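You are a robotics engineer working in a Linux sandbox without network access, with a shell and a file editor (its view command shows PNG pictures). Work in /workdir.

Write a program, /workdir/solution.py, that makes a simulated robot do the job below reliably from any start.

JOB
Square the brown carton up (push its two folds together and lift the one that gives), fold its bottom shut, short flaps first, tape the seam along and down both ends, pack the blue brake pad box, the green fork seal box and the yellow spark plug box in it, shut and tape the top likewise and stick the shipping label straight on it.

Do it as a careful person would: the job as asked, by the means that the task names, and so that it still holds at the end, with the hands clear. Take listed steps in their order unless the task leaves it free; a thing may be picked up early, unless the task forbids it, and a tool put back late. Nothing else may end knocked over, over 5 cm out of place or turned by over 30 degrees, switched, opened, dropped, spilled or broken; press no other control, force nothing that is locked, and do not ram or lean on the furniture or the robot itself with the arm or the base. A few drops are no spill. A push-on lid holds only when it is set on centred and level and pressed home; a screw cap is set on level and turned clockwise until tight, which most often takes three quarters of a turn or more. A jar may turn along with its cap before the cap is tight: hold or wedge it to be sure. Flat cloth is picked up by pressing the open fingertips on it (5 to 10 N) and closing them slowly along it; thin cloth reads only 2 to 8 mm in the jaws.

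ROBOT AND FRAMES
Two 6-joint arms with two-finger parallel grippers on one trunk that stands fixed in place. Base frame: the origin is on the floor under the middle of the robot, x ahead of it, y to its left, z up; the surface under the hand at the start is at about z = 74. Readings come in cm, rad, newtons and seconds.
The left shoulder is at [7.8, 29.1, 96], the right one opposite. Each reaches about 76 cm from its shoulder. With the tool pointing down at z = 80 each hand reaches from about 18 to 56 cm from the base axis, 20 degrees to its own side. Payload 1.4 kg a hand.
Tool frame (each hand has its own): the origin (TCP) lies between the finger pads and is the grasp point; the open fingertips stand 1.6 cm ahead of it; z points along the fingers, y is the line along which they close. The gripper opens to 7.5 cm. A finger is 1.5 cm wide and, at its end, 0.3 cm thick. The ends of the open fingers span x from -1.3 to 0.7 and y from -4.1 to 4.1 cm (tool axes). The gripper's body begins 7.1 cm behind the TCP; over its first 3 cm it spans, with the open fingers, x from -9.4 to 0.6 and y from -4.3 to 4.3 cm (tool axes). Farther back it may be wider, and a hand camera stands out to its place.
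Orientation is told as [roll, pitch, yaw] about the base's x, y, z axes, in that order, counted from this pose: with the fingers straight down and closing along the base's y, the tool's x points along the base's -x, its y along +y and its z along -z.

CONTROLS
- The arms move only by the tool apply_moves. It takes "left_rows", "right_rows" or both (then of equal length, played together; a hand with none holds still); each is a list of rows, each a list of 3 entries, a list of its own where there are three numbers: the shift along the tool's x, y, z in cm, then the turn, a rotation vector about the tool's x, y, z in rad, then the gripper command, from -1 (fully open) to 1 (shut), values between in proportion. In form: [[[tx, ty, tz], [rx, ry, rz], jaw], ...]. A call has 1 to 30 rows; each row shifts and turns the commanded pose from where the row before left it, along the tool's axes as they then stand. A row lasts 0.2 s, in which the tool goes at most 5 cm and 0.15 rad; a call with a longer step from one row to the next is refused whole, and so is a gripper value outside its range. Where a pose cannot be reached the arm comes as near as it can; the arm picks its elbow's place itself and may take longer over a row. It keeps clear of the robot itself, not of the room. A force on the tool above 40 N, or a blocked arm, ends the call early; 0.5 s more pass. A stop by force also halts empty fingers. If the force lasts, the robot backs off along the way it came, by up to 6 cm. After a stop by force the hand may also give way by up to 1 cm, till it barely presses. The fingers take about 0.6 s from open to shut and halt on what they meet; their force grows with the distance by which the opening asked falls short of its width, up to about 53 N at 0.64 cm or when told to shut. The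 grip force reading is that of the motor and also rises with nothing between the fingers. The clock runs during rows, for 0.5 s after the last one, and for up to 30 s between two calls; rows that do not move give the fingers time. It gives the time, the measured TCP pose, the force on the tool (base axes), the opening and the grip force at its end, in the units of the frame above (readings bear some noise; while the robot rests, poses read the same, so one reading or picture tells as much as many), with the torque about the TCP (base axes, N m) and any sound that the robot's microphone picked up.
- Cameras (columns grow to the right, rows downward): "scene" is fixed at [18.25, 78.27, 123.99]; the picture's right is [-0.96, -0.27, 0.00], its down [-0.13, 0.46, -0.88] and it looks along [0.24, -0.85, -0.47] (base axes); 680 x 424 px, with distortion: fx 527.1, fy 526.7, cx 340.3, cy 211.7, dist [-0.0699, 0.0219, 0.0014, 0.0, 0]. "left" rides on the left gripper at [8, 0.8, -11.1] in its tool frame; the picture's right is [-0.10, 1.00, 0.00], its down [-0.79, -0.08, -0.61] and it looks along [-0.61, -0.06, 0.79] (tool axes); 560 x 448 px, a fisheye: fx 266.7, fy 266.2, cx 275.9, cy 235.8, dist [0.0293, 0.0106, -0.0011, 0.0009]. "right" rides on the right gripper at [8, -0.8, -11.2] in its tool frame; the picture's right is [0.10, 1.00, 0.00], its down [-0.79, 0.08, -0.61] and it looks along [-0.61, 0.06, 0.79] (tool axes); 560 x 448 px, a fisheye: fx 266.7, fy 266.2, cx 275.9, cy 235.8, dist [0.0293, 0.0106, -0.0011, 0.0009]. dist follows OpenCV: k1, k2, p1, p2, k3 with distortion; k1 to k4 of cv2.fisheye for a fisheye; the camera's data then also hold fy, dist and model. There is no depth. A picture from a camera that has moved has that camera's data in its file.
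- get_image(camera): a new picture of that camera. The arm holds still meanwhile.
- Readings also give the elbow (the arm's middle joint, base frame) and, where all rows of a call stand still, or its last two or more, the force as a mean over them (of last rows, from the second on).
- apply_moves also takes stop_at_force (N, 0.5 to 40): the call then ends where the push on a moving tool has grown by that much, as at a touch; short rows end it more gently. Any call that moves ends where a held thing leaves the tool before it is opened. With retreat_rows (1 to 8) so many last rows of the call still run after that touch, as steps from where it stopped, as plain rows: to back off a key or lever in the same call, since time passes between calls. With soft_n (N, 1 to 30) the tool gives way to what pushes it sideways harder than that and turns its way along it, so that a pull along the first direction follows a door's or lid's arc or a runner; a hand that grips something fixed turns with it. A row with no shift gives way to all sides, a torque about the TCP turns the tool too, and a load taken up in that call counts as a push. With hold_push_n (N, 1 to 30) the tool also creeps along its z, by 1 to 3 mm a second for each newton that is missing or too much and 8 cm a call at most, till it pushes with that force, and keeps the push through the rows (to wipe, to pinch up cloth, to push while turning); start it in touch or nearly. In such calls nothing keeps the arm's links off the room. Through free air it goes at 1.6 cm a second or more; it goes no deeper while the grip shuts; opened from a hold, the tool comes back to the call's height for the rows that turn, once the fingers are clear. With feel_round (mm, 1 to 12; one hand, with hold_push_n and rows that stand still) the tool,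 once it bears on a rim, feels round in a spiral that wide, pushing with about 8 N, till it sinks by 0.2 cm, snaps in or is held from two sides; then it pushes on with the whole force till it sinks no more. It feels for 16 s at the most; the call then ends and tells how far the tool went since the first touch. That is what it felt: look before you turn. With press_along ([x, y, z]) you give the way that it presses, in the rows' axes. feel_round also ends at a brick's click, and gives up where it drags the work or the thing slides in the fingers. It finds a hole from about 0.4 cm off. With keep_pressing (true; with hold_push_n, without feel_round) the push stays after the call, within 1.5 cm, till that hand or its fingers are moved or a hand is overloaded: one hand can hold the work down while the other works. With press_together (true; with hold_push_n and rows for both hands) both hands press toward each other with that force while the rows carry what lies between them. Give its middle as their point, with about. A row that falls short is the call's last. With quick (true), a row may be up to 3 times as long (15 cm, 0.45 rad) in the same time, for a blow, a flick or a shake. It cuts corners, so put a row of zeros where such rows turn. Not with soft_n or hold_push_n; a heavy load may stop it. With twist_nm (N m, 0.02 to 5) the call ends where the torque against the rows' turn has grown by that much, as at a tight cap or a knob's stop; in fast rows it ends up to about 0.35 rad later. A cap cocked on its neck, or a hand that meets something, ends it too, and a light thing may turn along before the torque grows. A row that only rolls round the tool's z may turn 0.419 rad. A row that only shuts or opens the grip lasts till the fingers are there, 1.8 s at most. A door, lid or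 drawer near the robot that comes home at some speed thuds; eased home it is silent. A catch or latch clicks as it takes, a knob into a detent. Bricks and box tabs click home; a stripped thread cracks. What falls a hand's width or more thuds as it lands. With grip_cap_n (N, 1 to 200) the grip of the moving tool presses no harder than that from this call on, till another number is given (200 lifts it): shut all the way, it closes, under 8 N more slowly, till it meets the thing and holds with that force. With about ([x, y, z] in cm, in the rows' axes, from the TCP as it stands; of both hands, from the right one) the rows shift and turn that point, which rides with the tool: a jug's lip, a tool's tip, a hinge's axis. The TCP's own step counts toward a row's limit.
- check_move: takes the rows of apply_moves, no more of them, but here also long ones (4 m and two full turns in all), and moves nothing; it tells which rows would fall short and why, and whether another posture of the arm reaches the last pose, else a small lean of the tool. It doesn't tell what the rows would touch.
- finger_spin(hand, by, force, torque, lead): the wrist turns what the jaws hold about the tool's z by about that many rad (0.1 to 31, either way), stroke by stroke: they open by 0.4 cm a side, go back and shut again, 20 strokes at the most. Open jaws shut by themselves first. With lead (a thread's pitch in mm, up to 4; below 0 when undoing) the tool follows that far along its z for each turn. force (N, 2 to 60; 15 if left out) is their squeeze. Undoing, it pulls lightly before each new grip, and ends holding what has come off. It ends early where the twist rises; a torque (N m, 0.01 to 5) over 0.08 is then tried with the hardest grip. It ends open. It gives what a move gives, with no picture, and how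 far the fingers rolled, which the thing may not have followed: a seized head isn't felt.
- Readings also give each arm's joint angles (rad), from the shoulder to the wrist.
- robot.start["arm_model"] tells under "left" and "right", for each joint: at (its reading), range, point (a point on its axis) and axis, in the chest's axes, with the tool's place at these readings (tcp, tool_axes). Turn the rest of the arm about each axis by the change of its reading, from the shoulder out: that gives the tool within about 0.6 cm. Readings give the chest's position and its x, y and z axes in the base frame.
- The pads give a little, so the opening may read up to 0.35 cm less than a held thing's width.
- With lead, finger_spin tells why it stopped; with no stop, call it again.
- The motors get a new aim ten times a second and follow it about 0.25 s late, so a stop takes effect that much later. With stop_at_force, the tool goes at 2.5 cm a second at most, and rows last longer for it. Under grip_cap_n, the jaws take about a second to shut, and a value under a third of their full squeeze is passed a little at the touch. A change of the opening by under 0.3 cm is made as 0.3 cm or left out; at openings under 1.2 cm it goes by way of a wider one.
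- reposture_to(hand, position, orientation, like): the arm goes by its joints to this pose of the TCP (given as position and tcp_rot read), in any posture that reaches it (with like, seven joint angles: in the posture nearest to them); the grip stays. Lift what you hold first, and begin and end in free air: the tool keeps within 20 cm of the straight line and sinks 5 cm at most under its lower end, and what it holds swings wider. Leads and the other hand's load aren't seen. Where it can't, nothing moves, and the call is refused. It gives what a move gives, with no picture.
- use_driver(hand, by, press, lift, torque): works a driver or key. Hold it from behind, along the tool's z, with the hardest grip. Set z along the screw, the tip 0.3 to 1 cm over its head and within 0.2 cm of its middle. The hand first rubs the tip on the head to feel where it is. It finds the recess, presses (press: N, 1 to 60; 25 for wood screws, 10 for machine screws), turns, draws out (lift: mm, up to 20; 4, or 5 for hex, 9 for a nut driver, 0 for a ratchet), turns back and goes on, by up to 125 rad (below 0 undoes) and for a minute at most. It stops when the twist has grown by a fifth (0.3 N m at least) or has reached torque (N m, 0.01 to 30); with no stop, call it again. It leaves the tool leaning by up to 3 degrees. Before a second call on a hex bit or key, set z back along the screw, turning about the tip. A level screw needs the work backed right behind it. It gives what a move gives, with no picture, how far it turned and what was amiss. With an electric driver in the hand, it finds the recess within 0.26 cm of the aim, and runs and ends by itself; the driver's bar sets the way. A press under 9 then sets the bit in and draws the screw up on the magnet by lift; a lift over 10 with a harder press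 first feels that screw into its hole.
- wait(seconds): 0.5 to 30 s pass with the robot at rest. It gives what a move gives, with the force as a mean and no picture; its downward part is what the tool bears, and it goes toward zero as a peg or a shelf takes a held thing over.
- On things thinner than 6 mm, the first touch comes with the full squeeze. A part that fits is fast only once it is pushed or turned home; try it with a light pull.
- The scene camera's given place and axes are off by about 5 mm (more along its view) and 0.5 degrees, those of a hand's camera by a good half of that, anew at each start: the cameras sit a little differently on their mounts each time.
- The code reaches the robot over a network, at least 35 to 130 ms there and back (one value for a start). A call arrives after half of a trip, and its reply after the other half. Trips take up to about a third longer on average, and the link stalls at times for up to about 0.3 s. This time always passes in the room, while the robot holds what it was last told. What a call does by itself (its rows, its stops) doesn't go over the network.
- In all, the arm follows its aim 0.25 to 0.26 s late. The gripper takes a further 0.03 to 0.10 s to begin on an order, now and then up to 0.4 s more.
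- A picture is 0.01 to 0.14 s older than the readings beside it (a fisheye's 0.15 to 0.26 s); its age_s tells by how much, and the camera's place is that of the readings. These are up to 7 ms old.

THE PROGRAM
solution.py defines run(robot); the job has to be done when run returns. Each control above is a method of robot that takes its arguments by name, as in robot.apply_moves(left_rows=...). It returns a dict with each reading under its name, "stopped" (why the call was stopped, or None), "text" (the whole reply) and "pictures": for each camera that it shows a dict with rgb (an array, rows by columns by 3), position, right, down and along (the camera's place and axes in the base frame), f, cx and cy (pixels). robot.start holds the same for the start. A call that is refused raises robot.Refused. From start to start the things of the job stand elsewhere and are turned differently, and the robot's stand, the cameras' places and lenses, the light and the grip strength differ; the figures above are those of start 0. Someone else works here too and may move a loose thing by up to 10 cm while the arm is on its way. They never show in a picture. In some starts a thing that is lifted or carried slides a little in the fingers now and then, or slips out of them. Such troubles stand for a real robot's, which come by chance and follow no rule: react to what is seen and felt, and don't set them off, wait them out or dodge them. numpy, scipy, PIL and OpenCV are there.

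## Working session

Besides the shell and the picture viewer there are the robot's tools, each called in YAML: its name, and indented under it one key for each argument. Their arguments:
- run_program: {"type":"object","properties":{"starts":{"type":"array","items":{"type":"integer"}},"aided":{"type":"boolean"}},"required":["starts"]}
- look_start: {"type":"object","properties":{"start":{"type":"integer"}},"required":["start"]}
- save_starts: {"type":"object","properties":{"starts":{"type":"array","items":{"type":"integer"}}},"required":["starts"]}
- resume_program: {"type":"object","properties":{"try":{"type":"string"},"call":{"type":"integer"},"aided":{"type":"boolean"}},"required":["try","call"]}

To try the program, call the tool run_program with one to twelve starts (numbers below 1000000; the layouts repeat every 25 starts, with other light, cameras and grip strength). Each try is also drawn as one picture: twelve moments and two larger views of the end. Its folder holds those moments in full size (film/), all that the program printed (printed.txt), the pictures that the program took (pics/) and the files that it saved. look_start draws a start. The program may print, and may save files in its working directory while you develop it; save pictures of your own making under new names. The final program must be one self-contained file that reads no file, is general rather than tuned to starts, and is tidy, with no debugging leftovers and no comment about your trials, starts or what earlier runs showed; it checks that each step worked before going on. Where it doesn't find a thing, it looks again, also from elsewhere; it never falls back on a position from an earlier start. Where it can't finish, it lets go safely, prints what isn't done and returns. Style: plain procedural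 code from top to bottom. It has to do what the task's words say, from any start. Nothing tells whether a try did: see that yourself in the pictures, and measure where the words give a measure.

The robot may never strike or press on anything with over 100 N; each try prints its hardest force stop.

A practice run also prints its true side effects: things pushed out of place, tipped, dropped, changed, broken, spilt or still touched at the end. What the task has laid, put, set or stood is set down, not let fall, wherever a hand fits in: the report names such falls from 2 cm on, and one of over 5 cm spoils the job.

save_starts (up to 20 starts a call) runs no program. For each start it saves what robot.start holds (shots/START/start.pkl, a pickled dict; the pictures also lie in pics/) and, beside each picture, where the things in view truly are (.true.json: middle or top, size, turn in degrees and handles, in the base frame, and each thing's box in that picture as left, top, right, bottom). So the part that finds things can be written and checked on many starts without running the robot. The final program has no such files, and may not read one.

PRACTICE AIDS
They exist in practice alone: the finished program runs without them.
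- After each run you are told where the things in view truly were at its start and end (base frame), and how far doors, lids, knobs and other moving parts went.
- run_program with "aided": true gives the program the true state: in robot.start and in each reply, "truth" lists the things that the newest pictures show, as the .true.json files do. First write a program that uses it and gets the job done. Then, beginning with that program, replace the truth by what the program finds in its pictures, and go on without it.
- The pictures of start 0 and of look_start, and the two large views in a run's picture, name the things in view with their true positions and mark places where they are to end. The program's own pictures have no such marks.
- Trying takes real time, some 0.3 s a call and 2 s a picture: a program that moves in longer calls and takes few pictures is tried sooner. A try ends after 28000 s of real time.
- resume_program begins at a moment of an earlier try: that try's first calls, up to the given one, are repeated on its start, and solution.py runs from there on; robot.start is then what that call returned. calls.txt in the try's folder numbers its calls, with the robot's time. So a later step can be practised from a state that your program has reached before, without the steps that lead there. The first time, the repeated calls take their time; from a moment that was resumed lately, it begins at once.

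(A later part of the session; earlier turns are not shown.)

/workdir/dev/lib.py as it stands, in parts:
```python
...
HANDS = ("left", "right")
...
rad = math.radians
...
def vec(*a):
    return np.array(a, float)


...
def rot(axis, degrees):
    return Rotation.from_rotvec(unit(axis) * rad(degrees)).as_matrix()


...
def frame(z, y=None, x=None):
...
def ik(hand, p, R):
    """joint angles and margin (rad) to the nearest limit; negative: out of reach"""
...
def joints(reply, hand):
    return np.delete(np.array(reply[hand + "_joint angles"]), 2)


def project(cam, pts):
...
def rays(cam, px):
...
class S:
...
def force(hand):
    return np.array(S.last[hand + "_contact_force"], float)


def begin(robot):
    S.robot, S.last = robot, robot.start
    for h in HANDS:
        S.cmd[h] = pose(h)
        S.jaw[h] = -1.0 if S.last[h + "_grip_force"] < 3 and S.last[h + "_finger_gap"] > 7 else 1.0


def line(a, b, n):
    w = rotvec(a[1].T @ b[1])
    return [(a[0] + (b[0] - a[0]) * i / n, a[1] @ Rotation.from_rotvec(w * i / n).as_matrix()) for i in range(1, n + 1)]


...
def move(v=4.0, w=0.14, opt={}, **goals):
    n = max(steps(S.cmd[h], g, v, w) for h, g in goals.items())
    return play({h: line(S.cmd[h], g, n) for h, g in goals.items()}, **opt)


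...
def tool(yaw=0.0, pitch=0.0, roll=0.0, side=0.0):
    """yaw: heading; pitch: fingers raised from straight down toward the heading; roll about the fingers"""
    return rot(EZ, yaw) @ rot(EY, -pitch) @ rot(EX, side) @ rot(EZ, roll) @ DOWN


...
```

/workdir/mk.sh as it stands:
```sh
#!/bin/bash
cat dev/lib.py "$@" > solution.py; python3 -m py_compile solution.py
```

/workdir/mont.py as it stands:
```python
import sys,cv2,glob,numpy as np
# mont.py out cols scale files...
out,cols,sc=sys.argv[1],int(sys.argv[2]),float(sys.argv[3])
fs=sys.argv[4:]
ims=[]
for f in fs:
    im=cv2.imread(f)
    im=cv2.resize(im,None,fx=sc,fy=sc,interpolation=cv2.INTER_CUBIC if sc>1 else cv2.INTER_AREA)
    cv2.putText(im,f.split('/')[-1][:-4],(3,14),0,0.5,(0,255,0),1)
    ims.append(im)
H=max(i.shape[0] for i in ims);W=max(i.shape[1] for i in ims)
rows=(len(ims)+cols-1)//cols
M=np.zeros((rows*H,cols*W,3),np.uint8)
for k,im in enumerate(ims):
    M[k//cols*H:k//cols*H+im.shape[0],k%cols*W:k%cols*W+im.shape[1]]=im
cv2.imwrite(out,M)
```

run_program:
  starts: [0]
  aided: true

```text
start 0: the program ran to its end; ended at 26 s after 21 calls; force stops 0; side effects: none; picture: runs/005_start0/film.png
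truly, at the start (base frame, cm): brown carton middle [43.0, -7.0, 74.2], turned -90.0 degrees; blue brake pad box middle [37.5, 28.9, 75.8], turned 10.0 degrees; brown carton inside top [38.5, -7.0, 81.8], turned -90.0 degrees; green fork seal box middle [39.8, 14.1, 75.7], turned 9.0 degrees; yellow spark plug box middle [39.2, 21.6, 75.7], turned 11.0 degrees; shipping label middle [54.8, 21.4, 81.5], turned -84.0 degrees; brown carton left bottom flap middle [34.5, -3.5, 74.8], turned to 0.0 degrees (shut 90.0, open 0.0); brown carton front bottom flap middle [34.1, -7.0, 74.2], turned to 0.0 degrees (shut 90.0, open 0.0); orange spares tray middle [38.8, 21.5, 74.7], turned -80.0 degrees; brown carton left wall middle [43.0, -3.5, 74.8], turned to 2.0 degrees (shut 90.0, open 0.0); brown carton back bottom flap middle [34.1, -22.0, 75.1], turned to 0.0 degrees (shut 90.0, open 0.0); brown carton back wall middle [43.0, -22.0, 75.1], turned to 178.0 degrees (shut 90.0, open 0.0); brown carton left top flap middle [51.5, -3.5, 74.8], turned to 0.0 degrees (shut 90.0, open 0.0); brown carton front top flap middle [51.9, -7.0, 74.2], turned to 0.0 degrees (shut 90.0, open 0.0); label feeder middle [57.3, 21.7, 77.7], turned -84.0 degrees; brown carton back top flap middle [51.9, -22.0, 75.1], turned to 0.0 degrees (shut 90.0, open 0.0)
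truly, at the end (base frame, cm): brown carton middle [43.0, -7.0, 74.2], turned -90.0 degrees; blue brake pad box middle [37.5, 28.9, 75.8], turned 10.0 degrees; brown carton inside top [38.5, -7.0, 81.8], turned -90.0 degrees; green fork seal box middle [39.8, 14.1, 75.7], turned 9.0 degrees; yellow spark plug box middle [39.2, 21.6, 75.7], turned 11.0 degrees; shipping label middle [54.8, 21.4, 81.5], turned -84.0 degrees; red tape gun middle [42.8, -50.2, 76.9], turned -13.0 degrees; orange spares tray middle [38.8, 21.5, 74.7], turned -80.0 degrees; brown carton back wall middle [43.0, -22.0, 75.1], turned to 178.0 degrees (shut 90.0, open 0.0); brown carton back top flap middle [51.9, -22.0, 75.1], turned to 0.0 degrees (shut 90.0, open 0.0); brown carton back bottom flap middle [34.1, -22.0, 75.1], turned to 0.0 degrees (shut 90.0, open 0.0); label feeder middle [57.3, 21.7, 77.7], turned -84.0 degrees
truly, parts that move: brown carton left bottom flap turns from 90 (shut) to 0 (open) degrees: 0 at the start, 0 to 0 on the way, 0 at the end; brown carton front bottom flap turns from 90 (shut) to 0 (open) degrees: 0 at the start, 0 to 0 on the way, 0 at the end; brown carton left wall turns from 90 (shut) to 0 (open) degrees: 2 at the start, 2 to 2 on the way, 2 at the end; brown carton back bottom flap turns from 90 (shut) to 0 (open) degrees: 0 at the start, 0 to 0 on the way, 0 at the end; brown carton back wall turns from 90 (shut) to 0 (open) degrees: 178 at the start, 178 to 178 on the way, 178 at the end; brown carton left top flap turns from 90 (shut) to 0 (open) degrees: 0 at the start, 0 to 0 on the way, 0 at the end; brown carton front top flap turns from 90 (shut) to 0 (open) degrees: 0 at the start, 0 to 0 on the way, 0 at the end; brown carton back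 top flap turns from 90 (shut) to 0 (open) degrees: 0 at the start, 0 to 0 on the way, 0 at the end
          l t=1.6 p=[29.56 34.68 99.86] e=[-0.44 -0.32 -0.14] er=[0.51 0.29 1.72] F=[-1.3  0.3 -1.1] gap=7.51 gf=0.0
          r t=4.0 p=[ 49.62 -20.32 100.02] e=[-0.38 -0.32  0.02] er=[ 0.37  2.1  -1.15] F=[-0.5  0.1  1.8] gap=7.51 gf=0.1
MARGIN right [ 76.85  -6.56 100.87] [0.4  1.22 0.24 0.65 2.01 0.25] -0.6923176678258166
          r t=6.2 p=[ 71.37  -9.73 102.17] e=[-5.48 -3.17  1.3 ] er=[ 0.47 -3.68  2.03] F=[-2.5 -1.8  0. ] gap=7.51 gf=0.1
MARGIN right [ 79.25 -18.56 100.87] [0.21 1.21 0.24 0.62 1.84 0.15] -0.5494350424544201
          r t=7.8 p=[ 73.66 -21.58  99.63] e=[-5.59 -3.02 -1.24] er=[-0.13 -0.52 -0.11] F=[6.2 0.6 1.5] gap=7.51 gf=0.0
MARGIN right [ 81.25 -28.56 100.87] [0.04 1.22 0.24 0.6  1.7  0.07] -0.6103068203259958
          r t=9.2 p=[ 75.6  -31.17 101.71] e=[-5.65 -2.61  0.84] er=[ 0.01 -3.13 -0.5 ] F=[-1.1  0.4  0.3] gap=7.51 gf=0.1
MARGIN right [ 73.74 -18.57  91.08] [0.21 1.31 0.24 0.73 1.81 0.2 ] -0.16582644457241572
          r t=10.9 p=[ 67.73 -20.32  89.03] e=[-6.01 -1.75 -2.05] er=[-0.62  0.6   2.68] F=[5.7 1.3 0.4] gap=7.51 gf=0.1
          r t=13.3 p=[ 45.23 -37.93  99.41] e=[-4.77 -2.93 -0.59] er=[-0.42 -3.   -0.25] F=[ 2.1 -0.2  0.9] gap=7.51 gf=0.0
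MARGIN right [ 49.25 -49.2   88.3 ] [-0.38  1.27  0.24  1.7   1.59 -0.37] -0.1660235169864322
          r t=15.4 p=[ 45.27 -51.65  87.16] e=[-3.98 -2.45 -1.14] er=[-0.38 -4.86  0.52] F=[-3.   2.4 -1.6] gap=7.51 gf=0.0
{'name': 'red tape gun', 'centre': [42.8, -50.2, 76.9], 'size': [30.7, 12.5, 5.8], 'yaw': -13.0, 'tilt': 0, 'foot_top_z': [74.0, 79.8], 'handles': [[33.3, -49.7, 76.9]]}
MARGIN right [ 56.8  -51.2   86.03] [-0.36  1.35  0.24  1.65  1.61 -0.35] -0.9319342807715671
          r t=16.5 p=[ 48.59 -53.27  87.03] e=[-8.21 -2.07  1.  ] er=[-2.45 -9.04  1.03] F=[-7.2  3.1 -1.1] gap=7.51 gf=0.1
          r t=18.1 p=[ 38.7  -51.18  98.46] e=[-11.3   -1.18   0.46] er=[-0.53 -1.49  0.37] F=[ 2.2 -0.7  2. ] gap=7.51 gf=0.1
          r t=20.2 p=[ 41.25 -56.15  86.37] e=[-10.05  -1.21   0.17] er=[-1.09 -2.3   0.15] F=[-2.4  4.5 -1. ] gap=7.51 gf=0.1
          r t=22.5 p=[ 39.32 -51.32  96.86] e=[-10.68  -1.32  -1.14] er=[ 1.03 -3.3   2.79] F=[-0.4 -0.8 -1.7] gap=7.51 gf=0.0
          r t=25.4 p=[ 44.5  -53.11  86.54] e=[-10.33  -1.01   0.52] er=[ 0.33 -3.36  3.38] F=[-4.   1.5 -0.4] gap=7.51 gf=0.0
```

```bash
cd /workdir; python3 mont.py v/a.png 3 1.2 $(ls runs/005_start0/pics/*.png | grep -v 000_)
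```

```text
(no output)
```

View /workdir/v/a.png

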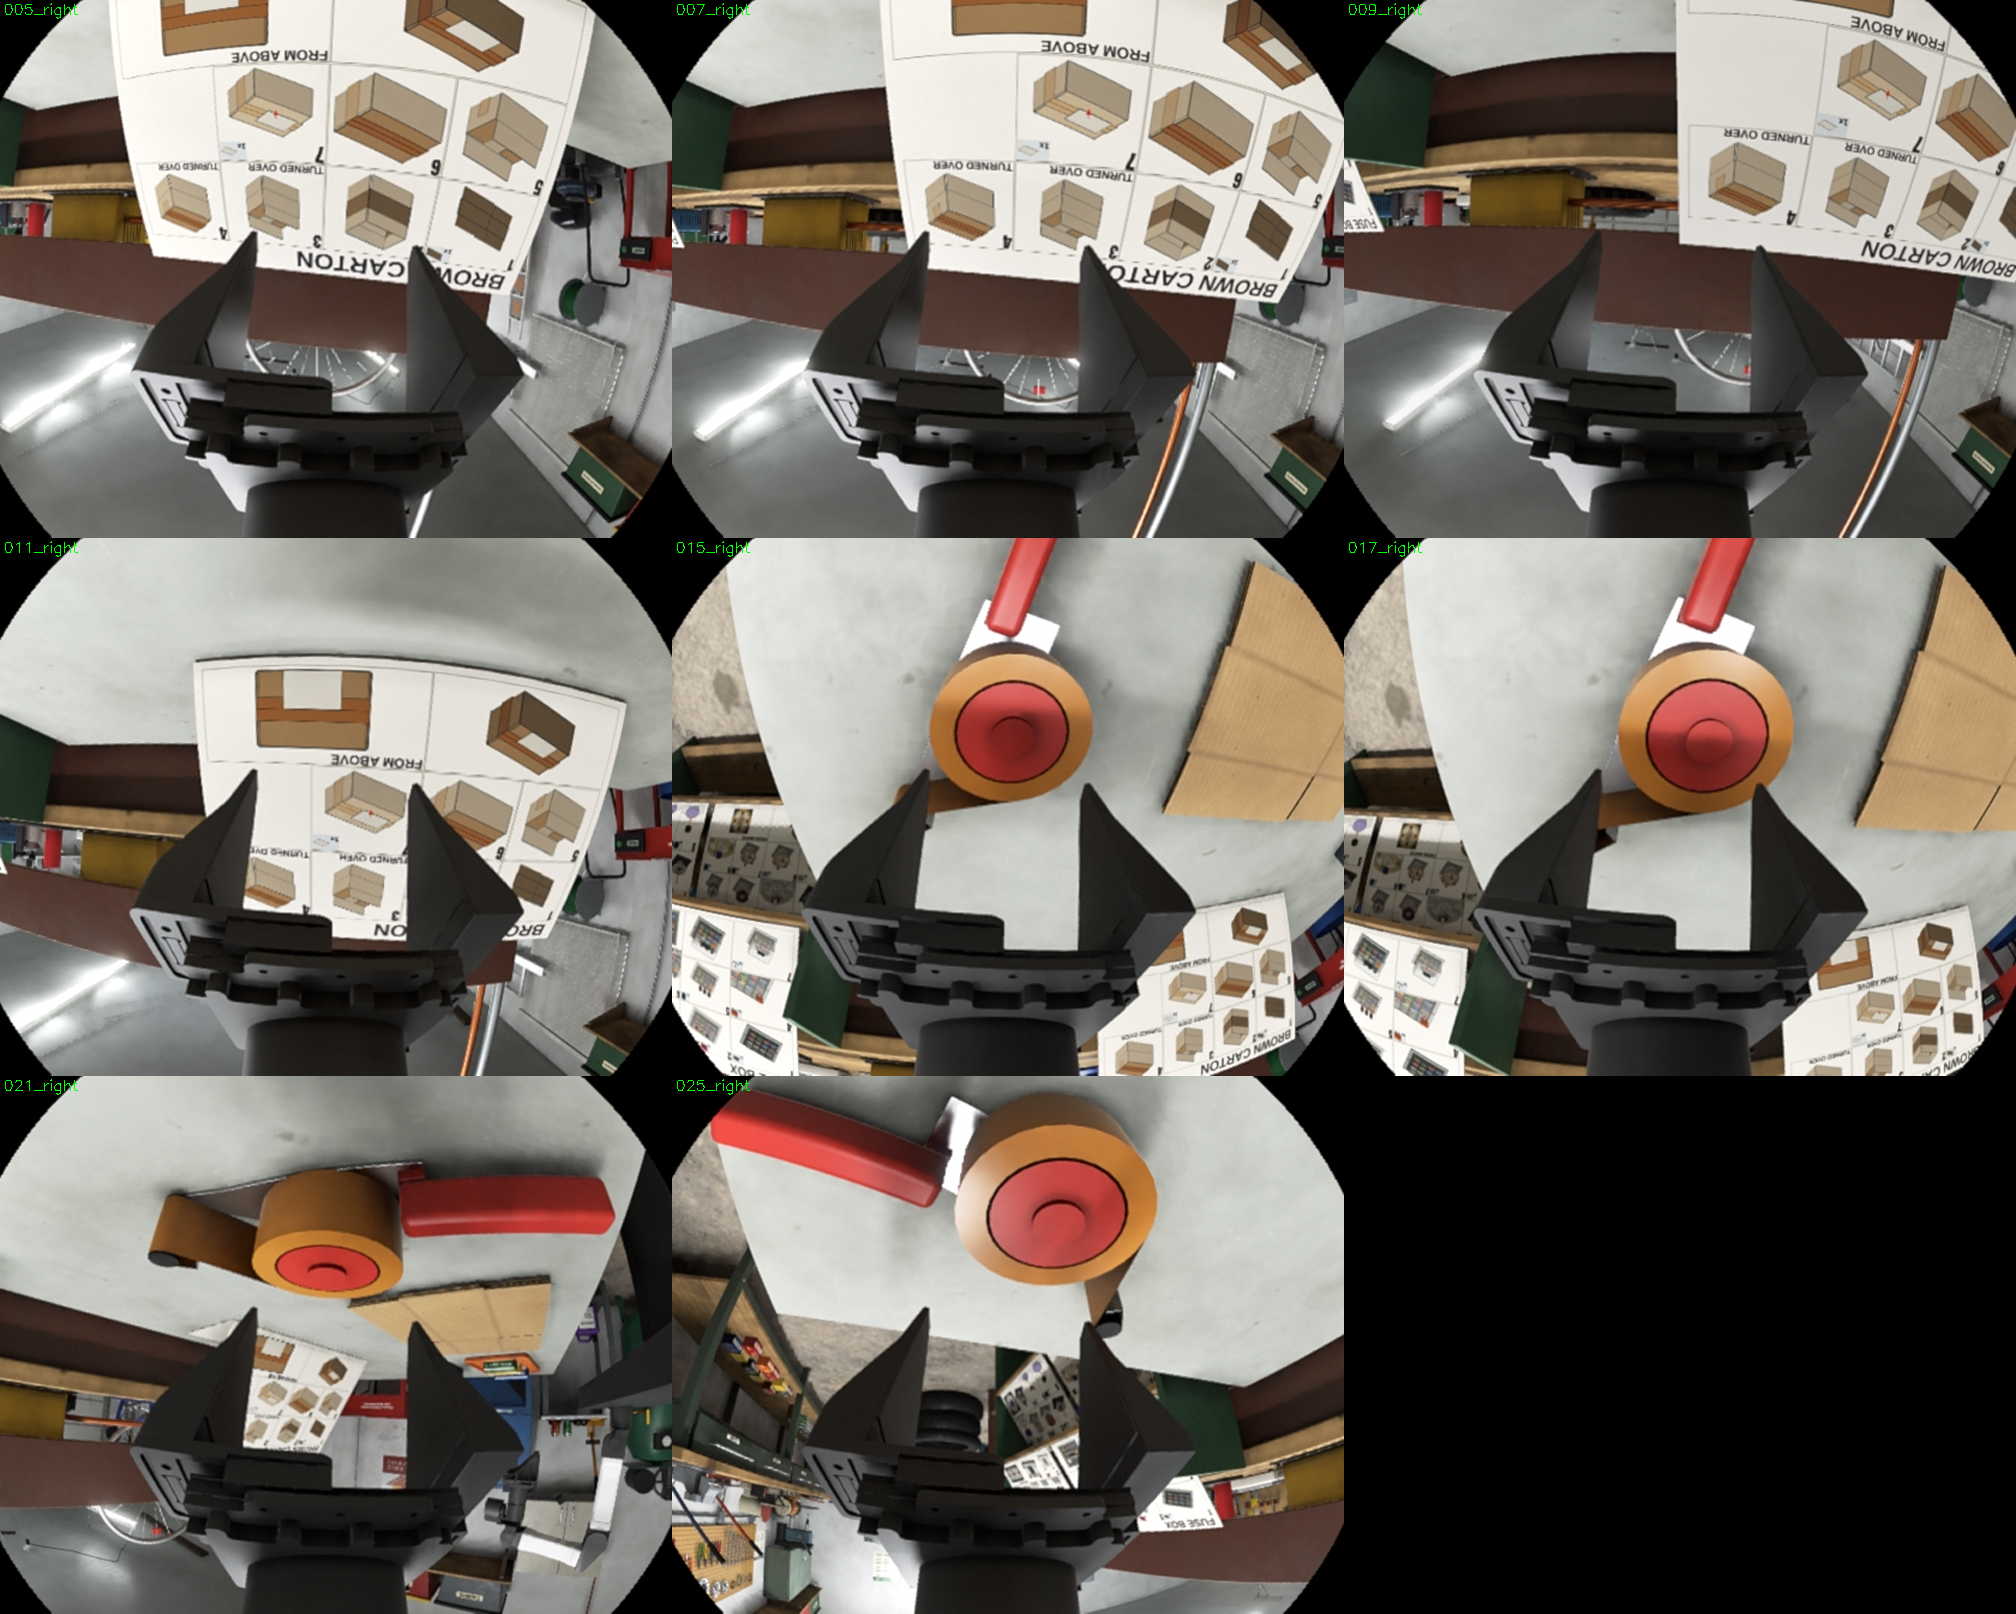

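```bash
cd /workdir; cat > t4.py <<'E'
import sys; sys.path.insert(0,'dev')
from lib import *
import pickle, json
def load(path):
    c=json.load(open(path+'.json')); c['rgb']=cv2.imread(path+'.png'); return c
def virt(c,px,fov,n=800,flip=True):
    d=rays(c,px)[0]; R=frame(d,x=np.array(c['right']))
    u=np.linspace(-1,1,n)*math.tan(rad(fov/2))
    if flip:u=-u
    X,Y=np.meshgrid(u,u)
    P=np.array(c['position'])+np.stack([X,Y,np.ones_like(X)],-1).reshape(-1,3)@R.T
    m=project(c,P).reshape(n,n,2).astype(np.float32)
    return cv2.remap(c['rgb'],m[...,0],m[...,1],cv2.INTER_CUBIC)
r='runs/005_start0/pics/'
a=[virt(load(r+'007_right'),[330,130],70),virt(load(r+'011_right'),[330,160],70),virt(load(r+'021_right'),[170,130],35),virt(load('runs/004_start0/pics/009_right'),[220,120],40)]
cv2.imwrite('v/a.png',np.vstack([np.hstack(a[:2]),np.hstack(a[2:])]))
out=[]
for st in (3,8,9,14,15,24):
    c=load(f'shots/{st}/pics/000_scene')
    T={t['name']:t for k in ('scene','right') for t in json.load(open(f'shots/{st}/pics/000_{k}.true.json'))['things']}
    b=T['brown carton back wall']['centre']
    X,Y=np.meshgrid(np.arange(-22,20,0.06),np.arange(-15,-45,-0.06),indexing='ij')
    P=np.stack([b[0]-X,b[1]+Y,np.full_like(X,79.6)],-1)
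    m=project(c,P.reshape(-1,3)).reshape(*X.shape,2).astype(np.float32)
    out.append(cv2.remap(c['rgb'],m[...,0],m[...,1],cv2.INTER_CUBIC))
cv2.imwrite('v/b.png',np.vstack([np.hstack(out[:3]),np.hstack(out[3:])]))
E
python3 t4.py
```

```text
(no output)
```

View /workdir/v/a.png

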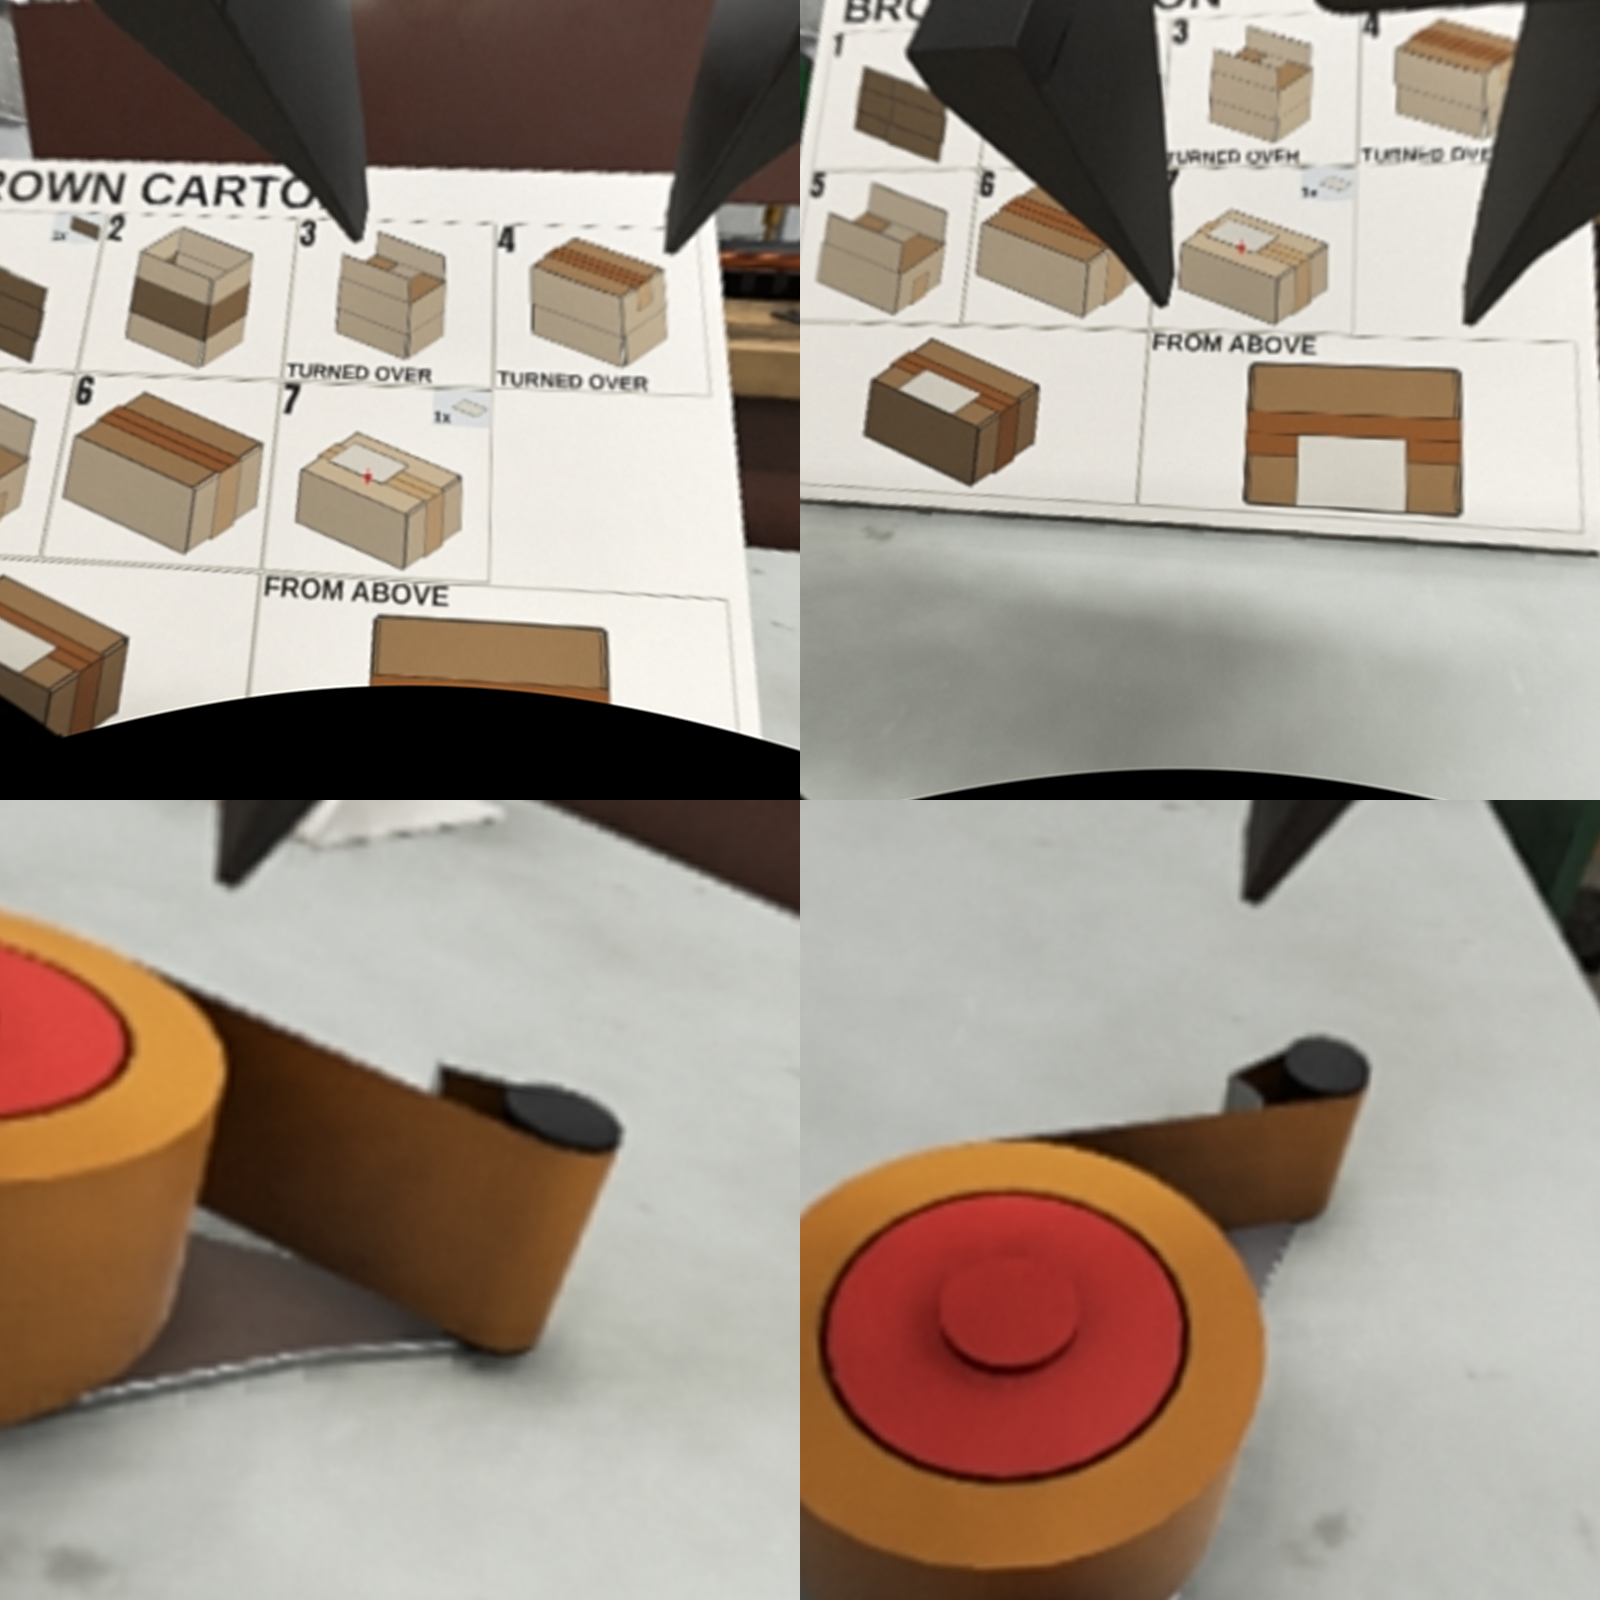

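View /workdir/v/b.png

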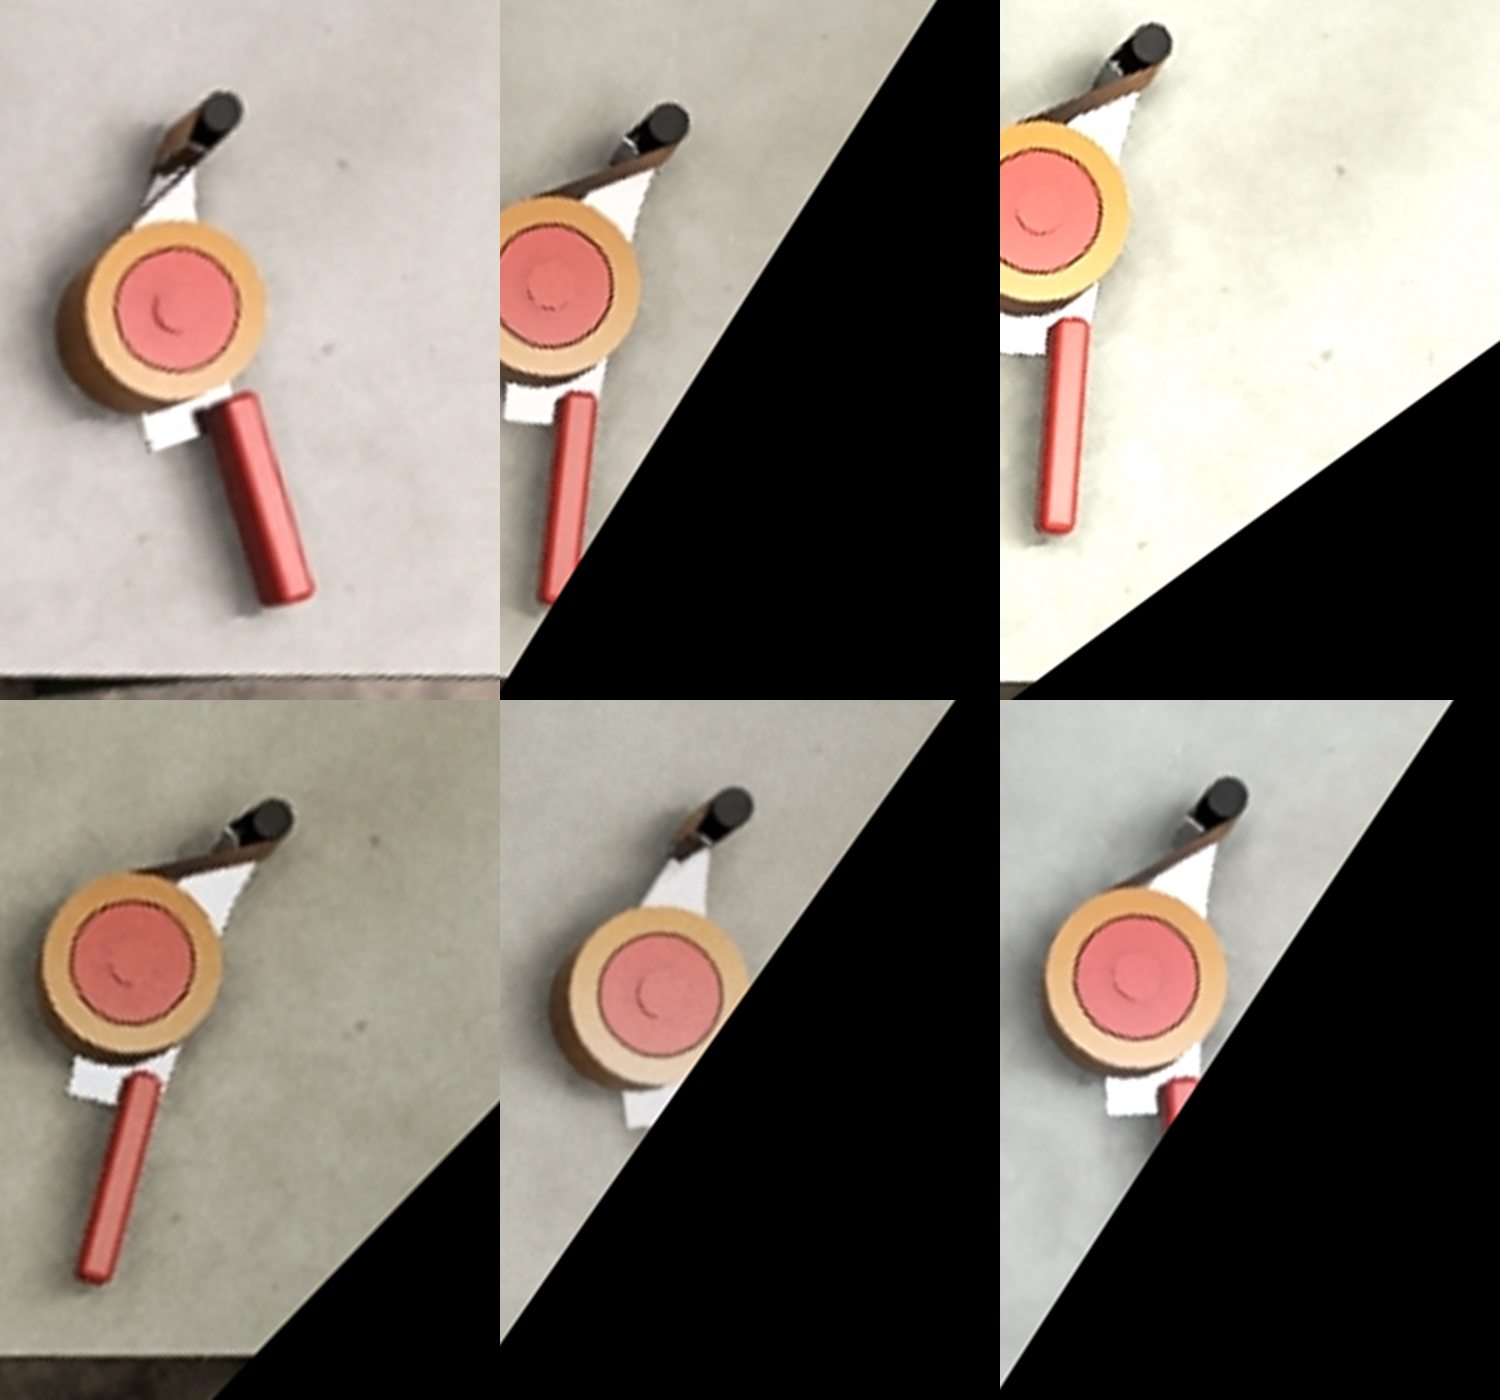

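```bash
cd /workdir; cat > dev/e1.py <<'E'

def run(robot):
    import pickle
    begin(robot)
    rng=np.random.default_rng(1)
    log=[]
    for k in range(50):
        g={}
        for h,s in (('left',1),('right',-1)):
            while True:
                if k%2==0:
                    p=vec(rng.uniform(28,55),s*rng.uniform(22,40),rng.uniform(92,108)); R=tool(rng.uniform(-30,30),rng.uniform(0,50),rng.uniform(-40,40),rng.uniform(-20,20))
                else:
                    p=S.cmd[h][0]+rng.normal(size=3)*1.0; R=rot(rng.normal(size=3),3)@S.cmd[h][1]
                if all(ik(h,*a)[1]>0.08 for a in line(S.cmd[h],(p,R),8)[1:]): break
            g[h]=(p,R)
        move(**g)
        a={h:(ik(h,*S.cmd[h])[0],joints(S.last,h),force(h)) for h in HANDS}
        if k%5==0:
            S.last=robot.wait(seconds=1.0)
        log.append({h:a[h]+(joints(S.last,h),) for h in HANDS})
    pickle.dump(log,open('fric.pkl','wb'))
E
./mk.sh dev/e1.py
```

```text
(no output)
```

run_program:
  starts: [0,1,2]

```text
start 0: the program ran to its end; ended at 88 s after 60 calls; force stops 0; side effects: none; picture: runs/006_start0/film.png
truly, at the start (base frame, cm): brown carton middle [43.0, -7.0, 74.2], turned -90.0 degrees; blue brake pad box middle [37.5, 28.9, 75.8], turned 10.0 degrees; brown carton inside top [38.5, -7.0, 81.8], turned -90.0 degrees; green fork seal box middle [39.8, 14.1, 75.7], turned 9.0 degrees; yellow spark plug box middle [39.2, 21.6, 75.7], turned 11.0 degrees; shipping label middle [54.8, 21.4, 81.5], turned -84.0 degrees; brown carton left bottom flap middle [34.5, -3.5, 74.8], turned to 0.0 degrees (shut 90.0, open 0.0); brown carton front bottom flap middle [34.1, -7.0, 74.2], turned to 0.0 degrees (shut 90.0, open 0.0);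 orange spares tray middle [38.8, 21.5, 74.7], turned -80.0 degrees; brown carton left wall middle [43.0, -3.5, 74.8], turned to 2.0 degrees (shut 90.0, open 0.0); brown carton back bottom flap middle [34.1, -22.0, 75.1], turned to 0.0 degrees (shut 90.0, open 0.0); brown carton back wall middle [43.0, -22.0, 75.1], turned to 178.0 degrees (shut 90.0, open 0.0); brown carton left top flap middle [51.5, -3.5, 74.8], turned to 0.0 degrees (shut 90.0, open 0.0); brown carton front top flap middle [51.9, -7.0, 74.2], turned to 0.0 degrees (shut 90.0, open 0.0); label feeder middle [57.3, 21.7, 77.7], turned -84.0 degrees; brown carton back top flap middle [51.9, -22.0, 75.1], turned to 0.0 degrees (shut 90.0, open 0.0)
truly, at the end (base frame, cm): brown carton middle [43.0, -7.0, 74.2], turned -90.0 degrees; blue brake pad box middle [37.5, 28.9, 75.8], turned 10.0 degrees; brown carton inside top [38.5, -7.0, 81.8], turned -90.0 degrees; green fork seal box middle [39.8, 14.1, 75.7], turned 9.0 degrees; yellow spark plug box middle [39.2, 21.6, 75.7], turned 11.0 degrees; shipping label middle [54.8, 21.4, 81.5], turned -84.0 degrees; brown carton back bottom flap middle [34.1, -22.0, 75.1], turned to 0.0 degrees (shut 90.0, open 0.0); brown carton back wall middle [43.0, -22.0, 75.1], turned to 178.0 degrees (shut 90.0, open 0.0); brown carton back top flap middle [51.9, -22.0, 75.1], turned to 0.0 degrees (shut 90.0, open 0.0); brown carton front bottom flap middle [34.1, -7.0, 74.2], turned to 0.0 degrees (shut 90.0, open 0.0); brown carton left bottom flap middle [34.5, -3.5, 74.8], turned to 0.0 degrees (shut 90.0, open 0.0); brown carton left wall middle [43.0, -3.5, 74.8], turned to 2.0 degrees (shut 90.0, open 0.0); brown carton front top flap middle [51.9, -7.0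, 74.2], turned to 0.0 degrees (shut 90.0, open 0.0); orange spares tray middle [38.8, 21.5, 74.7], turned -80.0 degrees; brown carton left top flap middle [51.5, -3.5, 74.8], turned to 0.0 degrees (shut 90.0, open 0.0); red tape gun middle [42.8, -50.2, 76.9], turned -13.0 degrees
truly, parts that move: brown carton left bottom flap turns from 90 (shut) to 0 (open) degrees: 0 at the start, 0 to 0 on the way, 0 at the end; brown carton front bottom flap turns from 90 (shut) to 0 (open) degrees: 0 at the start, 0 to 0 on the way, 0 at the end; brown carton left wall turns from 90 (shut) to 0 (open) degrees: 2 at the start, 2 to 2 on the way, 2 at the end; brown carton back bottom flap turns from 90 (shut) to 0 (open) degrees: 0 at the start, 0 to 0 on the way, 0 at the end; brown carton back wall turns from 90 (shut) to 0 (open) degrees: 178 at the start, 178 to 178 on the way, 178 at the end; brown carton left top flap turns from 90 (shut) to 0 (open) degrees: 0 at the start, 0 to 0 on the way, 0 at the end; brown carton front top flap turns from 90 (shut) to 0 (open) degrees: 0 at the start, 0 to 0 on the way, 0 at the end; brown carton back top flap turns from 90 (shut) to 0 (open) degrees: 0 at the start, 0 to 0 on the way, 0 at the end

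start 1: the program ran to its end; ended at 83 s after 60 calls; force stops 0; side effects: none; picture: runs/006_start1/film.png
truly, at the start (base frame, cm): brown carton middle [48.0, -12.0, 74.2], turned -90.0 degrees; blue brake pad box middle [46.6, 25.2, 75.8], turned -9.0 degrees; brown carton inside top [43.5, -12.0, 81.8], turned -90.0 degrees; green fork seal box middle [43.9, 10.5, 75.7], turned -10.0 degrees; yellow spark plug box middle [45.8, 17.7, 75.7], turned -8.0 degrees; shipping label middle [59.9, 13.0, 81.5], turned -90.0 degrees; brown carton left bottom flap middle [39.5, -8.5, 74.8], turned to 0.0 degrees (shut 90.0, open 0.0); brown carton front bottom flap middle [39.1, -12.0, 74.2], turned to 0.0 degrees (shut 90.0, open 0.0); brown carton left wall middle [48.0, -8.5, 74.8], turned to 2.0 degrees (shut 90.0, open 0.0); brown carton back bottom flap middle [39.1, -27.0, 75.1], turned to 0.0 degrees (shut 90.0, open 0.0); brown carton right bottom flap middle [39.5, -30.5, 74.4], turned to -0.0 degrees (shut 90.0, open 0.0); brown carton back wall middle [48.0, -27.0, 75.1], turned to 178.0 degrees (shut 90.0, open 0.0); brown carton left top flap middle [56.5, -8.5, 74.8], turned to 0.0 degrees (shut 90.0, open 0.0); brown carton front top flap middle [56.9, -12.0, 74.2], turned to 0.0 degrees (shut 90.0, open 0.0); brown carton right wall middle [48.0, -30.5, 74.4], turned to 2.0 degrees (shut 90.0, open 0.0); brown carton back top flap middle [56.9, -27.0, 75.1], turned to 0.0 degrees (shut 90.0, open 0.0)
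truly, at the end (base frame, cm): brown carton middle [48.0, -12.0, 74.2], turned -90.0 degrees; blue brake pad box middle [46.6, 25.2, 75.8], turned -9.0 degrees; brown carton inside top [43.5, -12.0, 81.8], turned -90.0 degrees; green fork seal box middle [43.9, 10.5, 75.7], turned -10.0 degrees; yellow spark plug box middle [45.8, 17.7, 75.7], turned -8.0 degrees; shipping label middle [59.9, 13.0, 81.5], turned -90.0 degrees; brown carton back bottom flap middle [39.1, -27.0, 75.1], turned to 0.0 degrees (shut 90.0, open 0.0); brown carton right bottom flap middle [39.5, -30.5, 74.4], turned to -0.0 degrees (shut 90.0, open 0.0); brown carton back wall middle [48.0, -27.0, 75.1], turned to 178.0 degrees (shut 90.0, open 0.0); brown carton right wall middle [48.0, -30.5, 74.4], turned to 2.0 degrees (shut 90.0, open 0.0); brown carton front bottom flap middle [39.1, -12.0, 74.2], turned to 0.0 degrees (shut 90.0, open 0.0); brown carton left bottom flap middle [39.5, -8.5, 74.8], turned to 0.0 degrees (shut 90.0, open 0.0); brown carton back top flap middle [56.9, -27.0, 75.1], turned to 0.0 degrees (shut 90.0, open 0.0); brown carton left wall middle [48.0, -8.5, 74.8], turned to 2.0 degrees (shut 90.0, open 0.0); brown carton right top flap middle [56.5, -30.5, 74.4], turned to -0.0 degrees (shut 90.0, open 0.0); brown carton front top flap middle [56.9, -12.0, 74.2], turned to 0.0 degrees (shut 90.0, open 0.0)
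truly, parts that move: brown carton left bottom flap turns from 90 (shut) to 0 (open) degrees: 0 at the start, 0 to 0 on the way, 0 at the end; brown carton front bottom flap turns from 90 (shut) to 0 (open) degrees: 0 at the start, 0 to 0 on the way, 0 at the end; brown carton left wall turns from 90 (shut) to 0 (open) degrees: 2 at the start, 2 to 2 on the way, 2 at the end; brown carton back bottom flap turns from 90 (shut) to 0 (open) degrees: 0 at the start, 0 to 0 on the way, 0 at the end; brown carton right bottom flap turns from 90 (shut) to 0 (open) degrees: -0 at the start, -0 to -0 on the way, -0 at the end; brown carton back wall turns from 90 (shut) to 0 (open) degrees: 178 at the start, 178 to 178 on the way, 178 at the end; brown carton left top flap turns from 90 (shut) to 0 (open) degrees: 0 at the start, 0 to 0 on the way, 0 at the end; brown carton front top flap turns from 90 (shut) to 0 (open) degrees: 0 at the start, 0 to 0 on the way, 0 at the end

start 2: the program ran to its end; ended at 81 s after 60 calls; force stops 0; side effects: none; picture: runs/006_start2/film.png
truly, at the start (base frame, cm): brown carton middle [52.4, -21.5, 74.2], turned -89.0 degrees; blue brake pad box middle [45.4, 11.7, 75.8], turned 9.0 degrees; brown carton inside top [47.9, -21.6, 81.8], turned -89.0 degrees; green fork seal box middle [47.5, -3.1, 75.7], turned 8.0 degrees; yellow spark plug box middle [47.0, 4.3, 75.7], turned 11.0 degrees; shipping label middle [63.3, -2.6, 81.5], turned -87.0 degrees; brown carton left bottom flap middle [43.8, -18.2, 74.8], turned to 0.0 degrees (shut 90.0, open 0.0); brown carton front bottom flap middle [43.5, -21.7, 74.2], turned to 0.0 degrees (shut 90.0, open 0.0); brown carton left wall middle [52.3,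 -18.0, 74.8], turned to 2.0 degrees (shut 90.0, open 0.0); brown carton back bottom flap middle [43.7, -36.7, 75.1], turned to 0.0 degrees (shut 90.0, open 0.0); brown carton right bottom flap middle [44.2, -40.2, 74.4], turned to -0.0 degrees (shut 90.0, open 0.0); brown carton back wall middle [52.6, -36.5, 75.1], turned to 178.0 degrees (shut 90.0, open 0.0); brown carton left top flap middle [60.8, -17.9, 74.8], turned to 0.0 degrees (shut 90.0, open 0.0); orange spares tray middle [46.6, 4.3, 74.7], turned -81.0 degrees; brown carton front top flap middle [61.2, -21.4, 74.2], turned to 0.0 degrees (shut 90.0, open 0.0); brown carton right wall middle [52.7, -40.0, 74.4], turned to 2.0 degrees (shut 90.0, open 0.0)
truly, at the end (base frame, cm): brown carton middle [52.4, -21.5, 74.2], turned -89.0 degrees; blue brake pad box middle [45.4, 11.7, 75.8], turned 9.0 degrees; brown carton inside top [47.9, -21.6, 81.8], turned -89.0 degrees; green fork seal box middle [47.5, -3.1, 75.7], turned 8.0 degrees; yellow spark plug box middle [47.0, 4.3, 75.7], turned 11.0 degrees; shipping label middle [63.3, -2.6, 81.5], turned -87.0 degrees; brown carton front bottom flap middle [43.5, -21.7, 74.2], turned to 0.0 degrees (shut 90.0, open 0.0); brown carton left bottom flap middle [43.8, -18.2, 74.8], turned to 0.0 degrees (shut 90.0, open 0.0); brown carton back bottom flap middle [43.7, -36.7, 75.1], turned to 0.0 degrees (shut 90.0, open 0.0); brown carton left wall middle [52.3, -18.0, 74.8], turned to 2.0 degrees (shut 90.0, open 0.0); brown carton right bottom flap middle [44.2, -40.2, 74.4], turned to -0.0 degrees (shut 90.0, open 0.0); brown carton back wall middle [52.6, -36.5, 75.1], turned to 178.0 degrees (shut 90.0, open 0.0); brown carton right wall middle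 [52.7, -40.0, 74.4], turned to 2.0 degrees (shut 90.0, open 0.0); brown carton left top flap middle [60.8, -17.9, 74.8], turned to 0.0 degrees (shut 90.0, open 0.0); brown carton front top flap middle [61.2, -21.4, 74.2], turned to 0.0 degrees (shut 90.0, open 0.0); brown carton back top flap middle [61.5, -36.3, 75.1], turned to 0.0 degrees (shut 90.0, open 0.0)
truly, parts that move: brown carton left bottom flap turns from 90 (shut) to 0 (open) degrees: 0 at the start, 0 to 0 on the way, 0 at the end; brown carton front bottom flap turns from 90 (shut) to 0 (open) degrees: 0 at the start, 0 to 0 on the way, 0 at the end; brown carton left wall turns from 90 (shut) to 0 (open) degrees: 2 at the start, 2 to 2 on the way, 2 at the end; brown carton back bottom flap turns from 90 (shut) to 0 (open) degrees: 0 at the start, 0 to 0 on the way, 0 at the end; brown carton right bottom flap turns from 90 (shut) to 0 (open) degrees: -0 at the start, -0 to -0 on the way, -0 at the end; brown carton back wall turns from 90 (shut) to 0 (open) degrees: 178 at the start, 178 to 178 on the way, 178 at the end; brown carton left top flap turns from 90 (shut) to 0 (open) degrees: 0 at the start, 0 to 0 on the way, 0 at the end; brown carton front top flap turns from 90 (shut) to 0 (open) degrees: 0 at the start, 0 to 0 on the way, 0 at the end
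```

```bash
cd /workdir; find . -name fric.pkl
```

```text
./runs/006_start2/fric.pkl
./runs/006_start0/fric.pkl
./runs/006_start1/fric.pkl
```

```bash
cd /workdir; cat > t5.py <<'E'
import pickle,numpy as np
np.set_printoptions(precision=2,suppress=True,linewidth=170)
for st in range(3):
    log=pickle.load(open(f'runs/006_start{st}/fric.pkl','rb'))
    for h in ('left','right'):
        c=np.degrees([l[h][0] for l in log]);m=np.degrees([l[h][1] for l in log]);m2=np.degrees([l[h][3] for l in log])
        dq=np.diff(c,axis=0);e=(c-m)[1:]
        big=np.abs(dq)>6
        print(st,h,'pos',np.array([np.median(e[big[:,j]&(dq[:,j]>0),j]) for j in range(6)]),'neg',np.array([np.median(e[big[:,j]&(dq[:,j]<0),j]) for j in range(6)]),'sd',np.array([np.std(e[big[:,j]&(dq[:,j]>0),j]) for j in range(6)]),'creep',np.abs(m2-m).max(0))
for k in range(1,16): print(c[k]-m2[k-1],'->',c[k]-m[k])
E
python3 t5.py
```

```text
0 left pos [0.54 0.69 0.94 1.62 1.3  1.56] neg [-0.14 -0.92 -0.9  -1.32 -1.31 -1.06] sd [0.17 0.19 0.25 0.66 0.89 0.48] creep [0.11 0.29 0.34 0.52 0.69 0.69]
0 right pos [0.55 0.76 1.02 1.59 1.27 1.65] neg [-0.42 -0.69 -1.06 -1.5  -1.48 -1.52] sd [0.14 0.31 0.43 0.62 0.63 0.57] creep [0.29 0.17 0.11 1.2  1.2  1.32]
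1 left pos [0.25 0.59 1.09 1.39 1.09 1.17] neg [-0.19 -0.74 -0.98 -1.4  -1.18 -0.89] sd [0.25 0.3  0.22 0.46 0.95 0.49] creep [0.11 0.23 0.23 0.74 1.32 1.49]
1 right pos [0.22 0.51 1.21 1.12 1.43 1.7 ] neg [-0.22 -0.8  -0.61 -1.82 -1.48 -1.23] sd [0.12 0.25 0.31 0.68 0.63 0.62] creep [0.29 0.11 0.11 0.92 1.6  1.78]
2 left pos [0.38 0.51 1.03 1.27 1.6  1.45] neg [-0.3  -0.92 -0.84 -1.48 -1.47 -1.18] sd [0.19 0.23 0.24 0.63 0.94 0.46] creep [0.11 0.11 0.29 0.52 1.09 1.72]
2 right pos [0.32 0.59 0.9  2.   1.53 1.54] neg [-0.33 -0.7  -0.88 -2.16 -1.41 -1.63] sd [0.28 0.28 0.31 0.62 0.56 0.66] creep [0.11 0.11 0.17 1.38 1.66 1.78]
[-1.54 -3.09  0.84 -1.04 -2.17  0.19] -> [-0.79 -0.39  0.16 -0.59 -1.14  0.08]
[ 3.34 -4.04 -8.85 -8.55 25.27 15.05] -> [ 0.25 -0.54 -0.25 -1.45  1.95  1.07]
[ 0.81  2.47 -5.99  2.74  4.29 -0.17] -> [ 0.3   0.98 -0.44  1.08  0.97 -0.57]
[ -5.72 -10.89  35.95 -20.22 -36.68 -49.09] -> [-0.34 -0.81  0.26 -1.14 -1.95 -2.16]
[-2.31  3.21 -4.12  2.91 -5.16 -5.91] -> [-0.3   0.63 -1.2   1.54 -1.15 -0.64]
[ 13.18  15.06 -35.44  23.09  27.81   3.46] -> [ 0.41  1.25 -1.58  2.47  1.62  0.77]
[ 0.57  1.68 -4.01  4.21  3.16  3.55] -> [ 0.46  1.11 -0.98  1.35  0.75  1.15]
[11.59 -4.01 10.78 10.59  9.09 79.82] -> [ 0.08 -1.09  0.75  0.44  0.15  2.24]
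[ 1.12 -0.43  2.25  0.97  1.83  2.98] -> [-0.08 -0.43  0.53  0.57  0.63  0.46]
[  1.47 -13.75  -7.6    5.2   19.02  17.97] -> [ 0.15 -0.46 -1.07  1.01  1.43  1.19]
[-2.43 -1.02 -1.32  0.84 -3.06 -3.73] -> [-0.65 -0.96 -0.92  0.55 -1.11 -1.04]
[-33.09  30.52 -17.71  10.11 -46.65 -67.88] -> [-0.26  0.55 -1.09  2.15 -1.68 -2.56]
[-2.85 -2.43  7.39  0.14 -4.21 -6.75] -> [-0.38 -2.14  0.97 -1.06 -1.69 -1.37]
[ 14.03 -47.07  32.98 -16.93  31.41 -14.14] -> [ 0.46 -0.38  0.78 -1.17  1.27 -1.08]
[ 1.31 -0.18 -0.59 -0.58  4.1   1.3 ] -> [ 0.39 -0.18 -0.59 -0.23  0.89  0.73]
```

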